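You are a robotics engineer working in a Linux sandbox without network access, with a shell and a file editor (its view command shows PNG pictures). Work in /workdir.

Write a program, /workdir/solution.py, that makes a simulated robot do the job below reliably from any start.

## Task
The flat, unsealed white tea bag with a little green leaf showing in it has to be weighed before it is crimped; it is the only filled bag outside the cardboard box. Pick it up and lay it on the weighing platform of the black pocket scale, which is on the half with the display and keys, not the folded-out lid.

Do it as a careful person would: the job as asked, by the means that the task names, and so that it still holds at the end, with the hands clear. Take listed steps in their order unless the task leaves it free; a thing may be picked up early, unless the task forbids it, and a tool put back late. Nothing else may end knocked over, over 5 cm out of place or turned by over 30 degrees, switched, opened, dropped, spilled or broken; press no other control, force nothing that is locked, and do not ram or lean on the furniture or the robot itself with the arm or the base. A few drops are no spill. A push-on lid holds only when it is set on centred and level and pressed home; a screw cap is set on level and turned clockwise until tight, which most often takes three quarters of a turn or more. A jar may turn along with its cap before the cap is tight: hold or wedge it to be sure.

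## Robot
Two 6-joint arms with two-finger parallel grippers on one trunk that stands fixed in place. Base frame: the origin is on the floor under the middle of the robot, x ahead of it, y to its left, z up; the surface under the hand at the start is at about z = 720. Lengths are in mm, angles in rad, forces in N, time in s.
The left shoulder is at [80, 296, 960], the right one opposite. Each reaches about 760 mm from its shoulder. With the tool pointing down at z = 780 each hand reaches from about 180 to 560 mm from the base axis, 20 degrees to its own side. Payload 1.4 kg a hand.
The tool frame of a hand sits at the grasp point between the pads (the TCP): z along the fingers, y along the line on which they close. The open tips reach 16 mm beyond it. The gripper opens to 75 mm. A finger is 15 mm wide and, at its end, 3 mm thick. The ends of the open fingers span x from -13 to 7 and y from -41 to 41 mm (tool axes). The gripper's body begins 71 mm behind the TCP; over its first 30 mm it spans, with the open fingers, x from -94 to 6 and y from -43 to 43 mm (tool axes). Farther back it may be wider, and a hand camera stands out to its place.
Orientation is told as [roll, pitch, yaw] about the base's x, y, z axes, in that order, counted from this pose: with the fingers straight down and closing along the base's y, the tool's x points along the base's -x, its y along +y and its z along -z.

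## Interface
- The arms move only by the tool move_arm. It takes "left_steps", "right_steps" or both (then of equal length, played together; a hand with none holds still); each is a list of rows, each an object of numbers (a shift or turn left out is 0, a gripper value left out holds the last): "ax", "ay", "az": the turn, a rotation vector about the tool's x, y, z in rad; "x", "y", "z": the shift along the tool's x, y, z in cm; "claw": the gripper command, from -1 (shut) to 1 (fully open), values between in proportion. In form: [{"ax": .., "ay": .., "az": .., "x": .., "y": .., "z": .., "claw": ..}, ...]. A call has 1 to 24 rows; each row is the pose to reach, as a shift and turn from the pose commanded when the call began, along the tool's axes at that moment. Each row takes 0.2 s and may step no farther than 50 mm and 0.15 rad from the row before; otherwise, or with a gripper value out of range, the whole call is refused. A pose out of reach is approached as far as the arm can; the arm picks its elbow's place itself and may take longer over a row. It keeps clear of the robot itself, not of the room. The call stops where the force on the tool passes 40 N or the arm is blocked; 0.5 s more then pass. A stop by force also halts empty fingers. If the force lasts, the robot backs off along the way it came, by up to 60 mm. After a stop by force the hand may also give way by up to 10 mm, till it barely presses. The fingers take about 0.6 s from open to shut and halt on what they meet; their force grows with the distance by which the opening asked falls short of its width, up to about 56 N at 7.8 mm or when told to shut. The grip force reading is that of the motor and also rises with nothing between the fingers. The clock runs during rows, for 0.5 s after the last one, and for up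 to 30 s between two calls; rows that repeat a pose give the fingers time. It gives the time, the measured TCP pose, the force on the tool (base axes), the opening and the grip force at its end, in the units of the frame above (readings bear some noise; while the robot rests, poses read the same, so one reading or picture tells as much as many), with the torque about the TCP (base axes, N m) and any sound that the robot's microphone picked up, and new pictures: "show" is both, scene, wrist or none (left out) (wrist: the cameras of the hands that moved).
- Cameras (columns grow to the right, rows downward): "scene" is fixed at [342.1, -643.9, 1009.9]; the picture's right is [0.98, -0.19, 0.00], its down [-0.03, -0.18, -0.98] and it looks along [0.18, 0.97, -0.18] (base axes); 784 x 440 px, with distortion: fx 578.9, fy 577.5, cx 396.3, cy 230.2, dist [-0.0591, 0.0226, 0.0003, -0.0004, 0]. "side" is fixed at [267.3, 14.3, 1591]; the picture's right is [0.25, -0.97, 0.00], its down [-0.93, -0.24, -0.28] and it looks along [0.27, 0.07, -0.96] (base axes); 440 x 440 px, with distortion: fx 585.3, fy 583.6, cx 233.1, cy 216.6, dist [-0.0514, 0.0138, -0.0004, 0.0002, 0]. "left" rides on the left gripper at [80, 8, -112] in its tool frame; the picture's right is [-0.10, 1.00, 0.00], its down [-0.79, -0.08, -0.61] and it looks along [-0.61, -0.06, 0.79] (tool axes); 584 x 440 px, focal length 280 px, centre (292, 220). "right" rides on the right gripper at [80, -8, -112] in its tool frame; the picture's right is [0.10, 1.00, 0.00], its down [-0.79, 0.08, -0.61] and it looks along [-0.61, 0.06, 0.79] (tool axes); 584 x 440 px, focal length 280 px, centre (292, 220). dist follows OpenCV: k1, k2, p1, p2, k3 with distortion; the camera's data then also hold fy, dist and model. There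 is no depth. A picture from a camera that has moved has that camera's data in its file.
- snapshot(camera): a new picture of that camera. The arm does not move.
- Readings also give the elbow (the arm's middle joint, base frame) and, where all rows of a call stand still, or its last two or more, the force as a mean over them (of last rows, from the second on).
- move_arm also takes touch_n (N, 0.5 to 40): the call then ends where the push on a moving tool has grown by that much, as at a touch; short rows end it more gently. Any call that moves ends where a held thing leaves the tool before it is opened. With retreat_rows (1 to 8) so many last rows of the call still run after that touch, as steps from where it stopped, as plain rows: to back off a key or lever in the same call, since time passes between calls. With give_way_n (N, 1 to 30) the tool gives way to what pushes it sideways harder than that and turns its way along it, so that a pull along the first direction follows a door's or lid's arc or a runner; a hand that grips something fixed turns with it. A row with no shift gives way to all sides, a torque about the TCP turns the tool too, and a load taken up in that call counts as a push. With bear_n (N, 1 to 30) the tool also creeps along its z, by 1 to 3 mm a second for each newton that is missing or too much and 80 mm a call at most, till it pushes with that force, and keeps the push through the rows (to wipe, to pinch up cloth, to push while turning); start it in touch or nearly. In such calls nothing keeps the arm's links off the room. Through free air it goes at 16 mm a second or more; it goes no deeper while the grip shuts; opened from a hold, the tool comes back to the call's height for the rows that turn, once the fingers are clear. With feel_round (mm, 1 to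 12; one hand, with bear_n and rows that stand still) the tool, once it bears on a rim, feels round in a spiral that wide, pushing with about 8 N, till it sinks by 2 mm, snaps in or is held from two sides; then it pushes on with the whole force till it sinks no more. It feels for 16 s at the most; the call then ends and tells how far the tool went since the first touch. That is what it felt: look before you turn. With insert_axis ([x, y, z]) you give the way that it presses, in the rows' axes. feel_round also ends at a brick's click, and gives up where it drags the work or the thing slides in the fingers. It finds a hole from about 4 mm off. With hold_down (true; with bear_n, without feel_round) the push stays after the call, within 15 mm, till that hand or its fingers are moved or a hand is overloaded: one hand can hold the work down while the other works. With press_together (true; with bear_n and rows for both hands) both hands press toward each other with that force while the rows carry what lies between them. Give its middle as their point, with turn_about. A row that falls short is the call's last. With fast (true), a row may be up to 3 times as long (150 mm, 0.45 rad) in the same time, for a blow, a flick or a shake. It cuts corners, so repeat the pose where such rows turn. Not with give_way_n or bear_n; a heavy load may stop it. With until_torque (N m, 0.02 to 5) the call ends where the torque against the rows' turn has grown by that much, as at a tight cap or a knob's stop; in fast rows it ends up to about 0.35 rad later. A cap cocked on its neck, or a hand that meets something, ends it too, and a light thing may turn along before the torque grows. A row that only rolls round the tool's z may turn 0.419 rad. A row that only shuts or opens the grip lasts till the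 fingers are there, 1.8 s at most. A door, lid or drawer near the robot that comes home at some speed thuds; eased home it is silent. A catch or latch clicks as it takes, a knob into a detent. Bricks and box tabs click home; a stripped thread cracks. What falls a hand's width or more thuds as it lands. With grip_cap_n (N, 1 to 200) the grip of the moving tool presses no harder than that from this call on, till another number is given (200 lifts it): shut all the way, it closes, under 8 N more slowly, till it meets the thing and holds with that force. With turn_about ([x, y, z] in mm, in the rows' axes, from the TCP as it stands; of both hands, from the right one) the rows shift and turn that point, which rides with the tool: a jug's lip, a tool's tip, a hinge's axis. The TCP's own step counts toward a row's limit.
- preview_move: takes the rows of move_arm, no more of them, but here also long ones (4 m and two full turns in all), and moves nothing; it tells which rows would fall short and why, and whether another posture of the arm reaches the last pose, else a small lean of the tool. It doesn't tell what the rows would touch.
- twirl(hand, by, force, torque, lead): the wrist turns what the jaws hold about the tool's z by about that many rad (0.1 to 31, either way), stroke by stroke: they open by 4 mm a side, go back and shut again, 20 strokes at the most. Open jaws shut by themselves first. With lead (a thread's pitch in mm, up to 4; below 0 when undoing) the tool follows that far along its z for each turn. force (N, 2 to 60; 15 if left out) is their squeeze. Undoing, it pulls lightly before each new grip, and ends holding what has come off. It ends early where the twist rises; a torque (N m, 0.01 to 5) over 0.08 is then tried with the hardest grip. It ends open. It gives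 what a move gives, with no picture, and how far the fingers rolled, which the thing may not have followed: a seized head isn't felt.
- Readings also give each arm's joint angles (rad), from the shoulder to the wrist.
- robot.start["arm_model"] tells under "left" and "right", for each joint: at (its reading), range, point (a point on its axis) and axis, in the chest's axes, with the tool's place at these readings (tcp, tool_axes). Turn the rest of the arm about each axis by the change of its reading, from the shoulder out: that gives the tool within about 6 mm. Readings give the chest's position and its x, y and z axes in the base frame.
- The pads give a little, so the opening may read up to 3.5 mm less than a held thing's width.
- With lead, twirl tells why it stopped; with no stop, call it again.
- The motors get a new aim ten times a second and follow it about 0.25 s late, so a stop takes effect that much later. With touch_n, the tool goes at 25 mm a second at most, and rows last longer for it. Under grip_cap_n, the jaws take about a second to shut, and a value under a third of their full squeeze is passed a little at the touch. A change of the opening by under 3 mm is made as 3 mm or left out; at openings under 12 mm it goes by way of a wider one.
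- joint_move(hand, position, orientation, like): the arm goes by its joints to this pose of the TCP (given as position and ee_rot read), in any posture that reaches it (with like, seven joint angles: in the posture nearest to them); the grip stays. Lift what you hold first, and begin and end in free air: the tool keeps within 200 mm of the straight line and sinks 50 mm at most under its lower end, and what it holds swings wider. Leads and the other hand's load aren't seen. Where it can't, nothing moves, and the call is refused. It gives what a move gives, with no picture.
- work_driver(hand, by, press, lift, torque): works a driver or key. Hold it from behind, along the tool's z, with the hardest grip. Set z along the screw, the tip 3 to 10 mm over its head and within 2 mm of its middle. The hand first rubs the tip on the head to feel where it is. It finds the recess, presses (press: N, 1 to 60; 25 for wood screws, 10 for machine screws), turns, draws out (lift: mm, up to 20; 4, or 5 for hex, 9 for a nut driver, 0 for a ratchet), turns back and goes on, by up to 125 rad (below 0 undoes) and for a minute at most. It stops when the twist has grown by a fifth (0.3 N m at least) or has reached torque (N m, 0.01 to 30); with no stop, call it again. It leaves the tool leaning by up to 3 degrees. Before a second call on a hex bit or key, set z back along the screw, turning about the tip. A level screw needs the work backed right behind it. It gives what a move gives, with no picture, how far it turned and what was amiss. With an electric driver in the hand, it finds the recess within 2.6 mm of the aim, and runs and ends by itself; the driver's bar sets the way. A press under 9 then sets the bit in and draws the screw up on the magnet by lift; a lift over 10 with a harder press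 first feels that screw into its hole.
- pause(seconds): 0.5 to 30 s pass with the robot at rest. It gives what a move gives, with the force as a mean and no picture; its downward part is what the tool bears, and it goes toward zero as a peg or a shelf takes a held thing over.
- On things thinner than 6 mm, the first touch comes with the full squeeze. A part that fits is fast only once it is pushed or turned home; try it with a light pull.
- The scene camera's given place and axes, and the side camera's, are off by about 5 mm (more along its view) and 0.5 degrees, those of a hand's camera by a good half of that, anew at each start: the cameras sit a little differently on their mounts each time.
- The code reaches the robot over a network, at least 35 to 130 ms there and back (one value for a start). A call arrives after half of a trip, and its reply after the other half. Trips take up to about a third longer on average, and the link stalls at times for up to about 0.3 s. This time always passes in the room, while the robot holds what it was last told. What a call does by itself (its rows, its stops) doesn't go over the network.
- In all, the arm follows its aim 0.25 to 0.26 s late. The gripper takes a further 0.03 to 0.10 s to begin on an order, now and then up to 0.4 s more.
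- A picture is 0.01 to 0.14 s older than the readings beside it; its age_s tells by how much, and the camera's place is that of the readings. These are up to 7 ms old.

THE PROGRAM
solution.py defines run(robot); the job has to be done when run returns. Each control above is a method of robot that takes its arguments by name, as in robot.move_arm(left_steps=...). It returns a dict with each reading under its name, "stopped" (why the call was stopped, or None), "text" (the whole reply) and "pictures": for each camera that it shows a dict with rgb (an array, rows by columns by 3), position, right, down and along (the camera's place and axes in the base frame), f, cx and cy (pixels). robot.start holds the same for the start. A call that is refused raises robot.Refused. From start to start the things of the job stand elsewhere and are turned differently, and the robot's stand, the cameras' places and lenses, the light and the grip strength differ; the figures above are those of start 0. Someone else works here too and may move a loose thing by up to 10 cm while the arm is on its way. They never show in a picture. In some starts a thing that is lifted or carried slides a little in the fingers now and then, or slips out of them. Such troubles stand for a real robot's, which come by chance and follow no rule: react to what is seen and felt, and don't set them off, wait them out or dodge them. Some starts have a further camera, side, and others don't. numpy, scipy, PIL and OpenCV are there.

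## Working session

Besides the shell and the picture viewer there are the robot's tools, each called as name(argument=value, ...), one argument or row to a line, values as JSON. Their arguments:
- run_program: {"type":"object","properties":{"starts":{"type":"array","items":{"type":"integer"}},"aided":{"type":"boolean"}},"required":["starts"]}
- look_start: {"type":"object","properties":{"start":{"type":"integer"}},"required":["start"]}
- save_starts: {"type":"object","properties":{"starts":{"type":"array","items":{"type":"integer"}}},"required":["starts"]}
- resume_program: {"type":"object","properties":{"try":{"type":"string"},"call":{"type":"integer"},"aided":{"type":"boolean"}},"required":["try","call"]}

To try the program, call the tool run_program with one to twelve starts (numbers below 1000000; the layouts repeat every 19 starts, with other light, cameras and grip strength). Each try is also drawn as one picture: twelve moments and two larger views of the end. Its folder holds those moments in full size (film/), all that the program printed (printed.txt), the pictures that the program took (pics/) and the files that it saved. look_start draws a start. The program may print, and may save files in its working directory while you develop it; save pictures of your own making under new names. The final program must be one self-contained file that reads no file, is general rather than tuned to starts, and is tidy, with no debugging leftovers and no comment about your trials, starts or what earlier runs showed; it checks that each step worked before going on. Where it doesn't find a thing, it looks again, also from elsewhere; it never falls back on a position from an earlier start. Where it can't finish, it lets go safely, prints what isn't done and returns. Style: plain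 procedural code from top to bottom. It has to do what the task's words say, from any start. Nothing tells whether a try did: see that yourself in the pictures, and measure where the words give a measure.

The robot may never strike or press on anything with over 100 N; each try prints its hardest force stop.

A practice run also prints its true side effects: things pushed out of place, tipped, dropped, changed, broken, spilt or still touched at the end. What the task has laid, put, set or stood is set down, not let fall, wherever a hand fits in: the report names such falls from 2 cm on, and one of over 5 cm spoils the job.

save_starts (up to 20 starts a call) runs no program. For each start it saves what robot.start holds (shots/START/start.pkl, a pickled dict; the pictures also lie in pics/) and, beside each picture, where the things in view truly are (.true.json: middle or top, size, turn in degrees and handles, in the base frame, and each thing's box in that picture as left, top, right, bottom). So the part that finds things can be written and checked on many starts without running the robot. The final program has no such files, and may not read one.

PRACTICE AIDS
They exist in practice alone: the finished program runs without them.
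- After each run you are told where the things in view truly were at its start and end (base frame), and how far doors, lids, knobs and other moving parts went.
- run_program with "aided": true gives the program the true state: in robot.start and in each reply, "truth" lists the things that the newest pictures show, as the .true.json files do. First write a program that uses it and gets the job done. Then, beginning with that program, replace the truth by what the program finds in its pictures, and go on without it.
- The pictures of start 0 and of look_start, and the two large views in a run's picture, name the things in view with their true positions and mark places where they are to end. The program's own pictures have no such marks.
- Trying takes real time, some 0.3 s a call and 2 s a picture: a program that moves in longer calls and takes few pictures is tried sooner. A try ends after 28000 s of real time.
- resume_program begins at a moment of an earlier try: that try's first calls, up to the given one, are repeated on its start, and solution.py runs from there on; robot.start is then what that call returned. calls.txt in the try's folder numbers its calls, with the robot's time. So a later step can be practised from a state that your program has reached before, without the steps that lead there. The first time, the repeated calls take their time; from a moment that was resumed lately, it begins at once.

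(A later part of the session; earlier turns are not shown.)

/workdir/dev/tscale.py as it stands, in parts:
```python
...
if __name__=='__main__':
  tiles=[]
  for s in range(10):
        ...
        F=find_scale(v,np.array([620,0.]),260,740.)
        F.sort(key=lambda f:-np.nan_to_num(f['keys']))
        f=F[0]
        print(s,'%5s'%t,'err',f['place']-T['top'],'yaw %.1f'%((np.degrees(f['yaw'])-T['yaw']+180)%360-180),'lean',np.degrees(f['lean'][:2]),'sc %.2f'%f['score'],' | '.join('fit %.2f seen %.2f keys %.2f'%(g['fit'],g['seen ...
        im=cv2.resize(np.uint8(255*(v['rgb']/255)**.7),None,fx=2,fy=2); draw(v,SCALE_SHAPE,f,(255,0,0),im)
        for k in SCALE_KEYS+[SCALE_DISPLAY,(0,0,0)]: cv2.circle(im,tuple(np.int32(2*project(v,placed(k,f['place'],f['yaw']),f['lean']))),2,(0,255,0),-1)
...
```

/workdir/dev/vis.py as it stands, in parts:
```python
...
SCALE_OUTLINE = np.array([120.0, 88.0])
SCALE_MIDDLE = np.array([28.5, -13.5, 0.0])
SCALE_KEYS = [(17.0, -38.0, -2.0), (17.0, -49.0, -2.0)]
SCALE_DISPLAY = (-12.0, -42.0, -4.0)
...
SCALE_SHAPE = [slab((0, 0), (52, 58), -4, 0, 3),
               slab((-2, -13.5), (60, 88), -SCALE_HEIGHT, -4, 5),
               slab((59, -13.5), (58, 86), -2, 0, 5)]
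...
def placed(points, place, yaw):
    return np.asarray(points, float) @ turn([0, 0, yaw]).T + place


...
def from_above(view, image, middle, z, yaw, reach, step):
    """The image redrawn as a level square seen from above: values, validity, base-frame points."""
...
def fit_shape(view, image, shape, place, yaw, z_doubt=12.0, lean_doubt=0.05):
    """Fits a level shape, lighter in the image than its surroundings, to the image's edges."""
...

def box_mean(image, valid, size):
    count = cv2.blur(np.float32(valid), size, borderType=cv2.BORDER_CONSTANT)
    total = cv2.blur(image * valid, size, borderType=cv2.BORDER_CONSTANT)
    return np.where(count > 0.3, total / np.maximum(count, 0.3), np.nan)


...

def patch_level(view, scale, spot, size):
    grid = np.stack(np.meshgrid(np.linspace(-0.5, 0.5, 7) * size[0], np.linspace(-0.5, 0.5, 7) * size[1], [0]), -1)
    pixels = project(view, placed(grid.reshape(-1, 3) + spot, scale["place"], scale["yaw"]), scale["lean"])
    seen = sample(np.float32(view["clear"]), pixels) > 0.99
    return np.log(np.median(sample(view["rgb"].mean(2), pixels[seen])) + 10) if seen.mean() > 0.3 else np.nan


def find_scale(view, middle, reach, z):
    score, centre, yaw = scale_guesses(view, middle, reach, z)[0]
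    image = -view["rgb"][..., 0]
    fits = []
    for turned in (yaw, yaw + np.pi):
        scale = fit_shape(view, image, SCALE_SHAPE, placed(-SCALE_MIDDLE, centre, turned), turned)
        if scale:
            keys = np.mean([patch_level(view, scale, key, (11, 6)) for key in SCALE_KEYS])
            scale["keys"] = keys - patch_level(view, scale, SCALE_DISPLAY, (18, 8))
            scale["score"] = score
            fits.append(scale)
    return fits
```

View /workdir/dev/a.png

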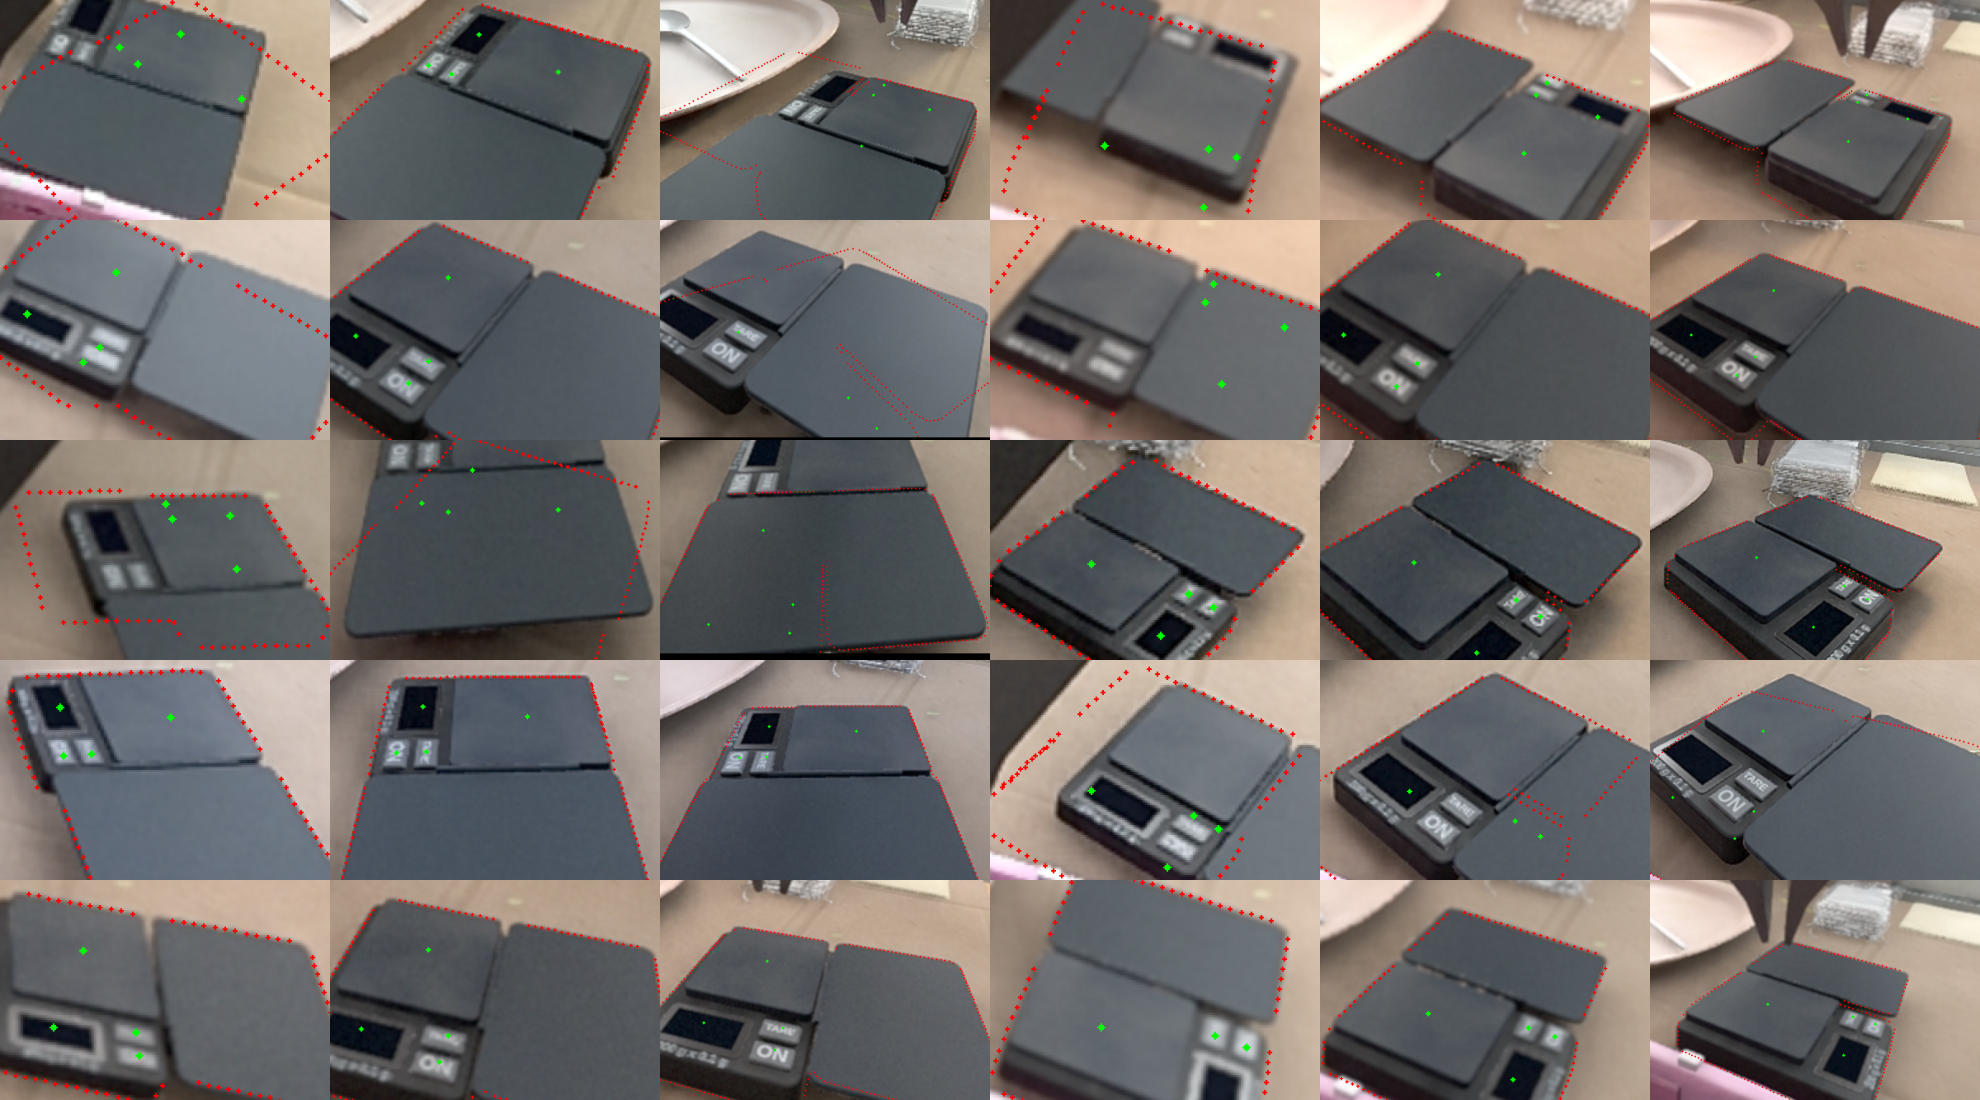

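```bash
cd /workdir; python3 - <<'E'
import re
s=open('dev/vis.py').read()
i=s.index('def box_mean'); j=s.index('def patch_level'); k=s.index('def find_scale')
s=s[:i]+'''def warmth(view):
    """Low on the black scale; high on cardboard, even in shadow, and on light things."""
    return np.maximum(view["rgb"][..., 0] - 0.6 * view["rgb"][..., 2], 0)


def box_sum(image, size):
    return cv2.boxFilter(np.float32(image), -1, size, normalize=False, borderType=cv2.BORDER_CONSTANT)


def scale_guesses(view, middle, reach, z):
    """Places and turns of dark rectangles of the open scale's size, best first."""
    level = np.log(cv2.GaussianBlur(warmth(view), (0, 0), 1) + 8)
    step, guesses = 3.0, []
    inner = tuple(int(n) | 1 for n in SCALE_OUTLINE / step)
    outer = (inner[0] + 12, inner[1] + 12)
    for yaw in np.radians(np.arange(0, 180, 10)):
        image, valid, points = from_above(view, level, middle, z, yaw, reach + 80, step)
        count, total = box_sum(valid, inner), box_sum(image * valid, inner)
        ring, ring_total = box_sum(valid, outer) - count, box_sum(image * valid, outer) - total
        contrast = ring_total / np.maximum(ring, 1) - total / np.maximum(count, 1)
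        score = contrast * np.sqrt(np.maximum(count * ring, 0) / np.maximum(count + ring, 1))
        score[np.linalg.norm(points[..., :2] - middle[:2], axis=2) > reach] = 0
        best = np.unravel_index(score.argmax(), score.shape)
        guesses.append((score[best], points[best], yaw))
    return sorted(guesses, key=lambda guess: -guess[0])


'''+s[j:k]+'''def fit_scale(view, place, yaw):
    scale = fit_shape(view, -np.sqrt(warmth(view) + 4) * 12, SCALE_SHAPE, place, yaw)
    if scale:
        keys = np.mean([patch_level(view, scale, key, (11, 6)) for key in SCALE_KEYS])
        scale["keys"] = keys - patch_level(view, scale, SCALE_DISPLAY, (18, 8))
    return scale


def find_scale(view, middle, reach, z):
    fits = []
    for n,(score, centre, yaw) in enumerate(scale_guesses(view, middle, reach, z)[:6]):
        for turned in (yaw, yaw + np.pi):
            scale = fit_scale(view, placed(-SCALE_MIDDLE, centre, turned), turned)
            if scale:
                scale["score"] = score; scale['n']=n
                fits.append(scale)
    return fits
'''
open('dev/vis.py','w').write(s)
s=open('dev/tscale.py').read()
s=s.replace("-np.nan_to_num(f['keys'])","-min(np.nan_to_num(f['keys']),1)-f['fit']").replace("'fit %.2f seen %.2f keys %.2f'%(g['fit'],g['seen'],g['keys']) for g in F","'%d fit %.2f seen %.2f keys %.2f'%(g['n'],g['fit'],g['seen'],g['keys']) for g in F[:2]")
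s=s.replace("        im=cv2.resize(np.uint8","        if f['fit']>.75 and t!='Rover':\n            v2=dict(v,lean=f['lean']); AV.append([from_above(v2,v['rgb'],f['place'],f['place'][2]+dz,f['yaw'],100,.25)[:2] for dz in (0,-4)])\n        im=cv2.resize(np.uint8").replace("  tiles=[]","  tiles=[];AV=[]")
s+='''
  out=[]
  for k in (0,1):
    a=sum(x[k][0]*x[k][1][...,None] for x in AV)/np.maximum(sum(x[k][1][...,None]*1. for x in AV),1)
    a=np.uint8(255*(a/255)**.6)
    for g in range(0,801,40):
        a[g,::4]=(255,255,0) if g==400 else (255,0,0); a[::4,g]=(255,255,0) if g==400 else (255,0,0)
    out.append(a[120:600,240:])
  cv2.imwrite('/workdir/dev/b.png',cv2.resize(np.hstack(out)[:,:,::-1],None,fx=1.5,fy=1.5))
'''
open('dev/tscale.py','w').write(s)
E
python3 dev/tscale.py
```

```text
0 Rover err [ 8.7  6.6 -3.9] yaw 4.4 lean [ 0.7 -1.9] sc 24.36 0 fit 1.00 seen 0.74 keys nan | 1 fit 1.00 seen 0.74 keys nan 1.2s
0  Sfar err [-0.6 -0.7 -4.1] yaw 3.6 lean [ 1.5 -0.9] sc 21.83 3 fit 0.89 seen 0.77 keys 2.13 | 4 fit 0.87 seen 0.77 keys 2.13 1.6s
0 Snear err [ 0.4 -2.9 -4.1] yaw 3.6 lean [ 1.7 -0.8] sc 22.31 0 fit 0.80 seen 0.69 keys 2.25 | 1 fit 0.79 seen 0.69 keys 2.25 2.1s
1 Rover err [12.5  2.2 -2.5] yaw 0.7 lean [-0.4 -1.3] sc 18.09 5 fit 0.86 seen 0.61 keys 1.28 | 4 fit 0.90 seen 0.82 keys -0.03 1.2s
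1  Sfar err [ 6.9 -3.4  1.4] yaw 1.3 lean [-1.8 -1.5] sc 22.20 0 fit 0.83 seen 1.00 keys 2.05 | 1 fit 0.83 seen 1.00 keys 2.04 1.4s
1 Snear err [ 4.2 -2.3  1.1] yaw 1.1 lean [-1.7 -1.5] sc 18.99 1 fit 0.81 seen 1.00 keys 1.93 | 0 fit 0.80 seen 1.00 keys 1.91 1.8s
2 Rover err [10.7  5.3  3.3] yaw 0.7 lean [-0.1 -0.1] sc 19.97 0 fit 0.80 seen 1.00 keys 2.12 | 1 fit 0.80 seen 1.00 keys 2.13 1.3s
2  Sfar err [6.8 0.8 3.7] yaw 1.0 lean [0.3 0.3] sc 22.79 0 fit 0.84 seen 0.87 keys 2.05 | 1 fit 0.84 seen 0.87 keys 2.05 1.5s
2 Snear err [4.3 2.7 3.6] yaw 0.8 lean [0.6 0.5] sc 21.49 0 fit 0.82 seen 0.81 keys 2.11 | 1 fit 0.82 seen 0.81 keys 2.11 2.1s
3 Rover err [ 8.6 -1.7 -3.3] yaw 2.4 lean [ 0.8 -1.5] sc 23.41 0 fit 0.88 seen 0.99 keys 2.07 | 1 fit 0.88 seen 0.99 keys 2.07 1.2s
3  Sfar err [ 6.4 -2.5 -8.2] yaw 1.3 lean [ 2.1 -1.6] sc 26.17 0 fit 0.84 seen 0.65 keys 2.19 | 1 fit 0.84 seen 0.65 keys 2.19 1.7s
3 Snear err [ 6.2 -2.  -6.8] yaw 1.0 lean [ 2.5 -1.4] sc 25.16 0 fit 0.81 seen 0.71 keys 2.12 | 1 fit 0.81 seen 0.71 keys 2.12 2.3s
4 Rover err [23.3 41.8  1.6] yaw -0.9 lean [0.6 0.7] sc 19.78 0 fit 0.73 seen 0.91 keys 1.82 | 1 fit 0.73 seen 0.91 keys 1.81 1.2s
4  Sfar err [11.2 17.  18.3] yaw 1.5 lean [0.9 2.5] sc 19.35 2 fit 0.72 seen 1.00 keys 1.94 | 0 fit 0.89 seen 1.00 keys -0.00 1.4s
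4 Snear err [35.9 26.2  4.9] yaw 13.2 lean [0.1 0.5] sc 16.63 5 fit 0.21 seen 0.96 keys 0.75 | 0 fit 0.77 seen 0.63 keys 0.00 1.9s
5 Rover err [ 6.9 -6.4 -1.9] yaw 0.1 lean [ 0.1 -1.7] sc 28.44 0 fit 0.98 seen 0.81 keys 2.06 | 1 fit 0.98 seen 0.81 keys 2.06 1.1s
5  Sfar err [ 9.1 -5.5 -8.2] yaw -0.7 lean [ 0.4 -1.9] sc 28.59 0 fit 0.95 seen 0.90 keys 2.03 | 1 fit 0.95 seen 0.90 keys 2.02 1.5s
5 Snear err [ 9.5 -3.5 -7.3] yaw -0.9 lean [ 0.7 -1.9] sc 26.67 0 fit 0.88 seen 0.95 keys 2.06 | 1 fit 0.88 seen 0.95 keys 2.07 1.8s
6 Rover err [ 3.4 15.   2.7] yaw 2.2 lean [-0.4  1.2] sc 25.80 0 fit 1.00 seen 1.00 keys 2.10 | 1 fit 1.00 seen 1.00 keys 2.10 1.1s
6  Sfar err [2.5 1.4 9. ] yaw 2.3 lean [1.  0.8] sc 31.31 0 fit 0.99 seen 0.72 keys 2.09 | 2 fit 0.99 seen 0.72 keys 2.08 1.6s
6 Snear err [0.  1.6 6.8] yaw 2.3 lean [1.4 1.5] sc 25.67 2 fit 1.00 seen 0.59 keys 2.21 | 5 fit 1.00 seen 0.58 keys 2.21 2.1s
7 Rover err [ 3.6 17.   2. ] yaw 1.9 lean [-1.2  0.8] sc 16.92 0 fit 0.77 seen 0.82 keys 2.09 | 1 fit 0.77 seen 0.82 keys 2.09 1.2s
7  Sfar err [-2.6  7.4  7.1] yaw 1.6 lean [-0.1  3. ] sc 21.52 3 fit 0.84 seen 0.92 keys 2.13 | 1 fit 0.79 seen 0.93 keys 2.04 1.5s
7 Snear err [-0.7  4.7  6. ] yaw 2.1 lean [-0.6  2.4] sc 22.96 0 fit 0.86 seen 0.73 keys 1.98 | 3 fit 0.86 seen 0.73 keys 1.97 2.1s
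8 Rover err [8.5 9.7 1.7] yaw 1.1 lean [ 0.  -0.2] sc 21.20 1 fit 0.82 seen 1.00 keys 1.87 | 2 fit 0.82 seen 1.00 keys 1.87 1.2s
8  Sfar err [-2.9  1.1  3.6] yaw 1.4 lean [0.1 1.7] sc 20.54 4 fit 0.81 seen 1.00 keys 2.04 | 1 fit 0.76 seen 1.00 keys 1.95 1.5s
8 Snear err [-0.2  2.4  4.4] yaw 1.4 lean [0.6 0.5] sc 20.97 4 fit 0.71 seen 1.00 keys 1.88 | 0 fit 0.71 seen 1.00 keys 1.87 2.0s
9 Rover err [-5.5  6.6 -3.3] yaw -1.9 lean [-0.6  0.4] sc 25.42 0 fit 1.00 seen 1.00 keys 2.01 | 2 fit 1.00 seen 1.00 keys 2.01 1.3s
9  Sfar err [8.4 6.2 3.6] yaw -1.8 lean [-1.9 -0.1] sc 26.24 0 fit 0.99 seen 1.00 keys 2.11 | 1 fit 0.99 seen 1.00 keys 2.11 1.4s
9 Snear err [7.3 5.6 4.1] yaw -1.9 lean [-2.  -0.8] sc 21.74 3 fit 0.81 seen 0.93 keys 2.06 | 1 fit 0.80 seen 0.92 keys 2.06 1.6s
```

View /workdir/dev/b.png

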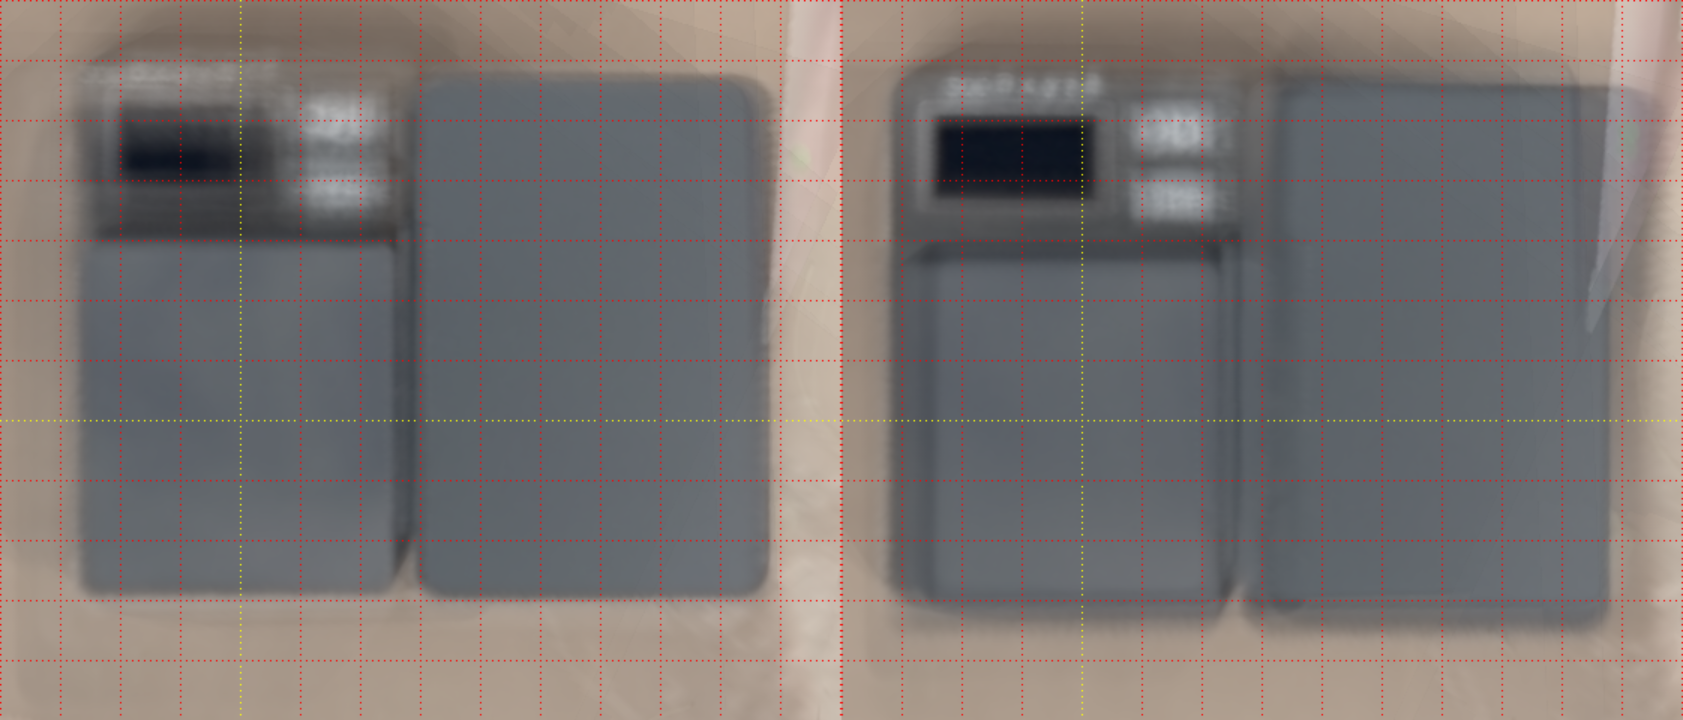

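```bash
cd /workdir; ls; ls dev runs; cat dev/lib0.py; cat dev/e3.py; cat dev/vis.py
```

```text
dev
pics
runs
shots
solution.py
start0
dev:
a.png
b.png
e1.py
e2.py
e3.py
e4.py
geo.py
kin.py
lib0.py
m_scene1.png
m_side1.png
m_side2.png
mont.py
summ.py
tile.py
tscale.py
vis.py

runs:
002_start0
003_start0
003_start2
004_start0
004_start2
004_start4
005_start0
005_start1
005_start2
005_start3
005_start4
005_start5
005_start6
005_start7
005_start8
005_start9
import numpy as np, cv2, pickle
from scipy.spatial.transform import Rotation as Rot
np.set_printoptions(precision=2,suppress=True,linewidth=200)
R0=np.diag([-1.,1,-1])
def ori(az,tilt,roll=0):
    return Rot.from_euler('z',az,degrees=True).as_matrix()@Rot.from_euler('y',-tilt,degrees=True).as_matrix()@R0@Rot.from_euler('z',roll,degrees=True).as_matrix()
def pose(r,h): return np.array(r[h+'_position'],float), Rot.from_euler('xyz',r[h+'_ee_rot']).as_matrix()@R0
CMD={}; LOG=[]; QUIET=False
def init(robot):
    for h in ('left','right'): CMD[h]=pose(robot.start,h)
    LOG.append(('start',robot.start))
def rows_to(h,p,R,step=30,astep=0.1,n=None):
    p0,Rc=CMD[h]
    d=Rc.T@(np.array(p)-p0); w=Rot.from_matrix(Rc.T@R).as_rotvec()
    n=n or int(max(1,np.ceil(np.linalg.norm(d)/step),np.ceil(np.linalg.norm(w)/astep)))
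    return [dict(zip(('x','y','z','ax','ay','az'),map(float,np.r_[d/10,w]*(k+1)/n))) for k in range(n)]
def go(robot,h,p,R,claw=None,step=30,hold=1,tag='',**kw):
    rows=rows_to(h,p,R,step)
    rows+= [dict(rows[-1]) for _ in range(hold)]
    if claw is not None:
        for r in rows: r['claw']=claw
    r=robot.move_arm(**{h+'_steps':rows},**kw)
    CMD[h]=(np.array(p,float),R)
    pm,Rm=pose(r,h)
    if not QUIET: print(tag,h,'t',r['clock'],'cmd',np.array(p),'err',pm-p,'roterr',np.degrees(Rot.from_matrix(Rm@R.T).as_rotvec()),'F',r[h+'_wrist_force'],'w',r[h+'_grip_width'],r[h+'_grip_force'],'stop',r['stopped'])
    r['cmd']=dict(CMD); LOG.append((tag,r))
    b=thing(r,'unsealed tea bag')
    if b and not QUIET: print('      bag',b['centre'],b['top_z'],b['lies_open'])
    return r
def thing(r,name):
    t=r.get('truth')
    if not t: return None
    if isinstance(t,dict): t=t.get('things',t)
    for x in t:
        if x['name']==name: return x
def dump(): pickle.dump(LOG,open('log.pkl','wb'))
def still(robot,h,n,claw=None,tag='',**kw):
    rows=[dict(x=0.0) for _ in range(n)]
    if claw is not None:
        cl=np.broadcast_to(claw,n) if np.ndim(claw)==0 else claw
        for r,c in zip(rows,cl): r['claw']=float(c)
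    r=robot.move_arm(**{h+'_steps':rows},**kw)
    return rep(r,h,tag)
def rep(r,h,tag):
    pm,Rm=pose(r,h)
    print(tag,h,'t',r['clock'],'pos',pm,'F',r[h+'_wrist_force'],'w',r[h+'_grip_width'],r[h+'_grip_force'],'stop',r['stopped'], [l for l in r['text'].split('\n') if not l.startswith(('left_','right_','chest','clock','right joints','left joints'))])
    LOG.append((tag,r))
    b=thing(r,'unsealed tea bag')
    if b: print('      bag',b['centre'],b['top_z'],b['lies_open'],[c[2] for c in b['own_corners']])
    return r
def rel(robot,h,r,d,step=10,claw=None,tag='',**kw):
    _,R=pose(r,h); d=R.T@np.array(d,float); n=int(max(1,np.ceil(np.linalg.norm(d)/step)))
    rows=[dict(zip('xyz',map(float,d/10*(k+1)/n))) for k in range(n)]
    if claw is not None:
        for x in rows: x['claw']=claw
    return rep(robot.move_arm(**{h+'_steps':rows},**kw),h,tag)
def run(robot):
    init(robot)
    b=np.array(thing(robot.start,'unsealed tea bag')['centre'])
    go(robot,'left',[380,330,900],ori(-30,0),tag='obs')
    az=np.degrees(np.arctan2(b[1]+300,b[0]-60))+10; R=ori(az,40)
    f=R[:,2]*16+R[:,0]*3
    go(robot,'right',b+[-40,-40,120],R,claw=-0.1,tag='above',show='wrist')
    r=go(robot,'right',b-f+[0,0,40],R,tag='near',show='wrist')
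    r=go(robot,'right',b-f+[0,0,5],R,tag='near',show='wrist')
    ax=list(map(float,R.T@[0,0,-1]))
    r=still(robot,'right',10,tag='bear',bear_n=6,insert_axis=ax,show='wrist')
    r=still(robot,'right',4,claw=-1,tag='shut',bear_n=6,insert_axis=ax,show='wrist')
    r=rel(robot,'right',r,[0,0,80],tag='lift',show='both')
    r=rel(robot,'right',r,[0,0,-55],tag='down',show='wrist')
    r=still(robot,'right',4,claw=-0.5,tag='open',show='wrist')
    r=rel(robot,'right',r,[-20,-20,80],tag='lift',show='wrist')
    dump()
import cv2
import numpy as np
from scipy.ndimage import map_coordinates
from scipy.optimize import least_squares
from scipy.spatial.transform import Rotation

TOOL_DOWN = np.diag([-1.0, 1.0, -1.0])
TIP = np.array([5.0, 0.0, 16.0])
TABLE_Z = 723.0
BAG_SIZE = np.array([72.5, 56.5])
BAG_THICKNESS = 3.0
SCALE_HEIGHT = 17.0
SCALE_OUTLINE = np.array([120.0, 88.0])
SCALE_MIDDLE = np.array([28.5, -13.5, 0.0])
SCALE_KEYS = [(17.0, -38.0, -2.0), (17.0, -49.0, -2.0)]
SCALE_DISPLAY = (-12.0, -42.0, -4.0)


def slab(middle, size, bottom, top, radius):
    """Corner points of an upright slab with rounded corners."""
    points = []
    for k, (sx, sy) in enumerate([(1, 1), (-1, 1), (-1, -1), (1, -1)]):
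        for angle in np.radians(90 * k + np.array([0, 45, 90])):
            x = middle[0] + sx * (size[0] / 2 - radius) + radius * np.cos(angle)
            y = middle[1] + sy * (size[1] / 2 - radius) + radius * np.sin(angle)
            points += [(x, y, bottom), (x, y, top)]
    return np.array(points)


BAG_SHAPE = [slab((0, 0), BAG_SIZE, -2.0, -0.5, 2)]
SCALE_SHAPE = [slab((0, 0), (52, 58), -4, 0, 3),
               slab((-2, -13.5), (60, 88), -SCALE_HEIGHT, -4, 5),
               slab((59, -13.5), (58, 86), -2, 0, 5)]


def turn(vector):
    return Rotation.from_rotvec(vector).as_matrix()


def placed(points, place, yaw):
    return np.asarray(points, float) @ turn([0, 0, yaw]).T + place


def hand_axes(reading, hand):
    return Rotation.from_euler("xyz", reading[hand + "_ee_rot"]).as_matrix() @ TOOL_DOWN


def tip_place(reading, hand):
    return np.array(reading[hand + "_position"]) + hand_axes(reading, hand) @ TIP


def project(view, points, lean=None):
    """Pixels of base-frame points; lean is the hand's true turn from its reading."""
    error = turn(view["lean"] if lean is None else lean)
    eye = view["tip"] + error @ (view["eye"] - view["tip"])
    local = (np.asarray(points, float) - eye) @ error @ view["axes"]
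    return view["f"] * local[..., :2] / np.maximum(local[..., 2:], 1.0) + view["centre"]


def on_plane(view, pixels, z):
    """Where the rays through these pixels meet the level plane at height z."""
    error = turn(view["lean"])
    eye = view["tip"] + error @ (view["eye"] - view["tip"])
    flat = (np.asarray(pixels, float) - view["centre"]) / view["f"]
    rays = np.concatenate([flat, np.ones_like(flat[..., :1])], -1) @ (error @ view["axes"]).T
    return eye + rays * (z - eye[2]) / np.minimum(rays[..., 2:], -0.02)


def fill(view, points, lean=None):
    """Mask of the picture that a convex body covers."""
    mask = np.zeros(view["rgb"].shape[:2], np.uint8)
    pixels = np.clip(project(view, points, lean), -5000, 5000)
    cv2.fillConvexPoly(mask, cv2.convexHull(np.int32(np.round(pixels))), 1)
    return mask


def make_view(reading, hand, lean):
    picture = reading["pictures"][hand]
    axes = hand_axes(reading, hand)
    view = {"rgb": np.float32(picture["rgb"]), "eye": np.array(picture["position"]),
            "axes": np.column_stack([picture["right"], picture["down"], picture["along"]]),
            "f": picture["f"], "centre": np.array([picture["cx"], picture["cy"]]) - 0.5,
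            "tip": tip_place(reading, hand), "tool": axes, "lean": axes @ lean}
    half = reading[hand + "_grip_width"] / 2
    parts = [[(x, y, z) for x in (-40, 5) for y in (-44, 44) for z in (-110, -70)]]
    for side in (-1, 1):
        parts.append([(x, side * (half + y), z) for x, y, z in
                      [(7, 0, 16), (7, 3, 16), (-8, 0, 16), (7, 0, -68), (7, 27, -68),
                       (7, 27, -55), (-40, 0, -62), (7, -half, -64)][:7]])
    parts.append([(7, y, z) for y in (-half, half) for z in (-72, -60)])
    hidden = sum(fill(view, np.array(part) @ axes.T + reading[hand + "_position"], np.zeros(3))
                 for part in parts)
    view["clear"] = cv2.dilate(hidden, cv2.getStructuringElement(cv2.MORPH_ELLIPSE, (19, 19))) == 0
    return view


def sample(image, pixels):
    return map_coordinates(image, [pixels[..., 1], pixels[..., 0]], order=1, cval=0.0, output=float)


def from_above(view, image, middle, z, yaw, reach, step):
    """The image redrawn as a level square seen from above: values, validity, base-frame points."""
    ticks = np.arange(-reach, reach + step, step)
    points = placed(np.stack(np.meshgrid(ticks, ticks, [0.0]), -1)[:, :, 0], [*middle[:2], z], yaw)
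    pixels = np.float32(project(view, points))
    valid = cv2.remap(np.uint8(view["clear"]), pixels, None, cv2.INTER_NEAREST) > 0
    return cv2.remap(image, pixels, None, cv2.INTER_LINEAR), valid, points


def outline(view, shape, place, yaw, lean):
    """Points on the shape's silhouette (in its own frame), their pixels and outward normals."""
    hulls, found = [], []
    for part in shape:
        pixels = np.float32(project(view, placed(part, place, yaw), lean))
        order = cv2.convexHull(pixels, returnPoints=False)[:, 0]
        hulls.append((part[order], pixels[order]))
    for k, (corners, pixels) in enumerate(hulls):
        for a in range(len(pixels)):
            edge = pixels[a - 1] - pixels[a]
            length = np.linalg.norm(edge)
            if not 5 < length < 2000:
                continue
            normal = np.array([edge[1], -edge[0]]) / length
            normal *= np.sign(normal @ (pixels[a] - pixels.mean(0)))
            for share in (np.arange(int(length / 3)) + 0.5) / int(length / 3):
                point = corners[a] + share * (corners[a - 1] - corners[a])
                pixel = project(view, placed(point, place, yaw), lean)
                if all(cv2.pointPolygonTest(other, tuple(pixel + 2 * normal), True) < -1.5
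                       for j, (_, other) in enumerate(hulls) if j != k):
                    found.append(np.r_[point, pixel, normal])
    found = np.reshape(found, (-1, 7))
    return found[:, :3], found[:, 3:5], found[:, 5:]


def fit_shape(view, image, shape, place, yaw, z_doubt=12.0, lean_doubt=0.05):
    """Fits a level shape, lighter in the image than its surroundings, to the image's edges."""
    start = np.r_[place, yaw, view["lean"][:2]]
    pose = start.copy()
    zoom = view["f"] / np.linalg.norm(place - view["eye"])
    smooth = cv2.GaussianBlur(image, (0, 0), 0.7)
    clear = np.float32(view["clear"])
    for reach in np.maximum(np.array([12, 10, 7, 4, 2.5, 2]) * zoom, 3):
        points, pixels, normals = outline(view, shape, pose[:3], pose[3], np.r_[pose[4:], view["lean"][2]])
        ticks = np.arange(-reach, reach + 0.25, 0.25)
        lines = pixels[:, None] + ticks[:, None] * normals[:, None]
        seen = sample(clear, lines).min(1, initial=1) > 0.99
        if seen.sum() < 20:
            return None
        points, normals, lines = points[seen], normals[seen], lines[seen]
        drop = sample(smooth, lines - normals[:, None]) - sample(smooth, lines + normals[:, None])
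        best = (drop * (1 - 0.5 * (ticks / reach) ** 2)).argmax(1)
        rows = np.arange(len(best))
        edges, strength = lines[rows, best], drop[rows, best]
        weight = np.clip(strength / max(np.median(strength), 4.0), 0, 1)

        def misses(p):
            pixels = project(view, placed(points, p[:3], p[3]), np.r_[p[4:], view["lean"][2]])
            return ((pixels - edges) * normals).sum(1)

        for _ in range(3):
            trust = weight / np.sqrt(1 + (misses(pose) / (0.3 * reach)) ** 2) / reach
            pose = least_squares(
                lambda p: np.r_[misses(p) * trust, (p[2] - start[2]) / z_doubt, (p[4:] - start[4:]) / lean_doubt,
                                (p[:2] - start[:2]) / 60],
                pose, x_scale=[1, 1, 1, 0.01, 0.01, 0.01], max_nfev=6).x
    good = (np.abs(misses(pose)) < 1.5) & (strength > 6)
    return {"place": pose[:3], "yaw": pose[3], "lean": np.r_[pose[4:], view["lean"][2]],
            "fit": good.mean(), "seen": seen.mean()}


def warmth(view):
    """Low on the black scale; high on cardboard, even in shadow, and on light things."""
    return np.maximum(view["rgb"][..., 0] - 0.6 * view["rgb"][..., 2], 0)


def box_sum(image, size):
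    return cv2.boxFilter(np.float32(image), -1, size, normalize=False, borderType=cv2.BORDER_CONSTANT)


def scale_guesses(view, middle, reach, z):
    """Places and turns of dark rectangles of the open scale's size, best first."""
    level = np.log(cv2.GaussianBlur(warmth(view), (0, 0), 1) + 8)
    step, guesses = 3.0, []
    inner = tuple(int(n) | 1 for n in SCALE_OUTLINE / step)
    outer = (inner[0] + 12, inner[1] + 12)
    for yaw in np.radians(np.arange(0, 180, 10)):
        image, valid, points = from_above(view, level, middle, z, yaw, reach + 80, step)
        count, total = box_sum(valid, inner), box_sum(image * valid, inner)
        ring, ring_total = box_sum(valid, outer) - count, box_sum(image * valid, outer) - total
        contrast = ring_total / np.maximum(ring, 1) - total / np.maximum(count, 1)
        score = contrast * np.sqrt(np.maximum(count * ring, 0) / np.maximum(count + ring, 1))
        score[np.linalg.norm(points[..., :2] - middle[:2], axis=2) > reach] = 0
        best = np.unravel_index(score.argmax(), score.shape)
        guesses.append((score[best], points[best], yaw))
    return sorted(guesses, key=lambda guess: -guess[0])


def patch_level(view, scale, spot, size):
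    grid = np.stack(np.meshgrid(np.linspace(-0.5, 0.5, 7) * size[0], np.linspace(-0.5, 0.5, 7) * size[1], [0]), -1)
    pixels = project(view, placed(grid.reshape(-1, 3) + spot, scale["place"], scale["yaw"]), scale["lean"])
    seen = sample(np.float32(view["clear"]), pixels) > 0.99
    return np.log(np.median(sample(view["rgb"].mean(2), pixels[seen])) + 10) if seen.mean() > 0.3 else np.nan


def fit_scale(view, place, yaw):
    scale = fit_shape(view, -np.sqrt(warmth(view) + 4) * 12, SCALE_SHAPE, place, yaw)
    if scale:
        keys = np.mean([patch_level(view, scale, key, (11, 6)) for key in SCALE_KEYS])
        scale["keys"] = keys - patch_level(view, scale, SCALE_DISPLAY, (18, 8))
    return scale


def find_scale(view, middle, reach, z):
    fits = []
    for n,(score, centre, yaw) in enumerate(scale_guesses(view, middle, reach, z)[:6]):
        for turned in (yaw, yaw + np.pi):
            scale = fit_scale(view, placed(-SCALE_MIDDLE, centre, turned), turned)
            if scale:
                scale["score"] = score; scale['n']=n
                fits.append(scale)
    return fits
```

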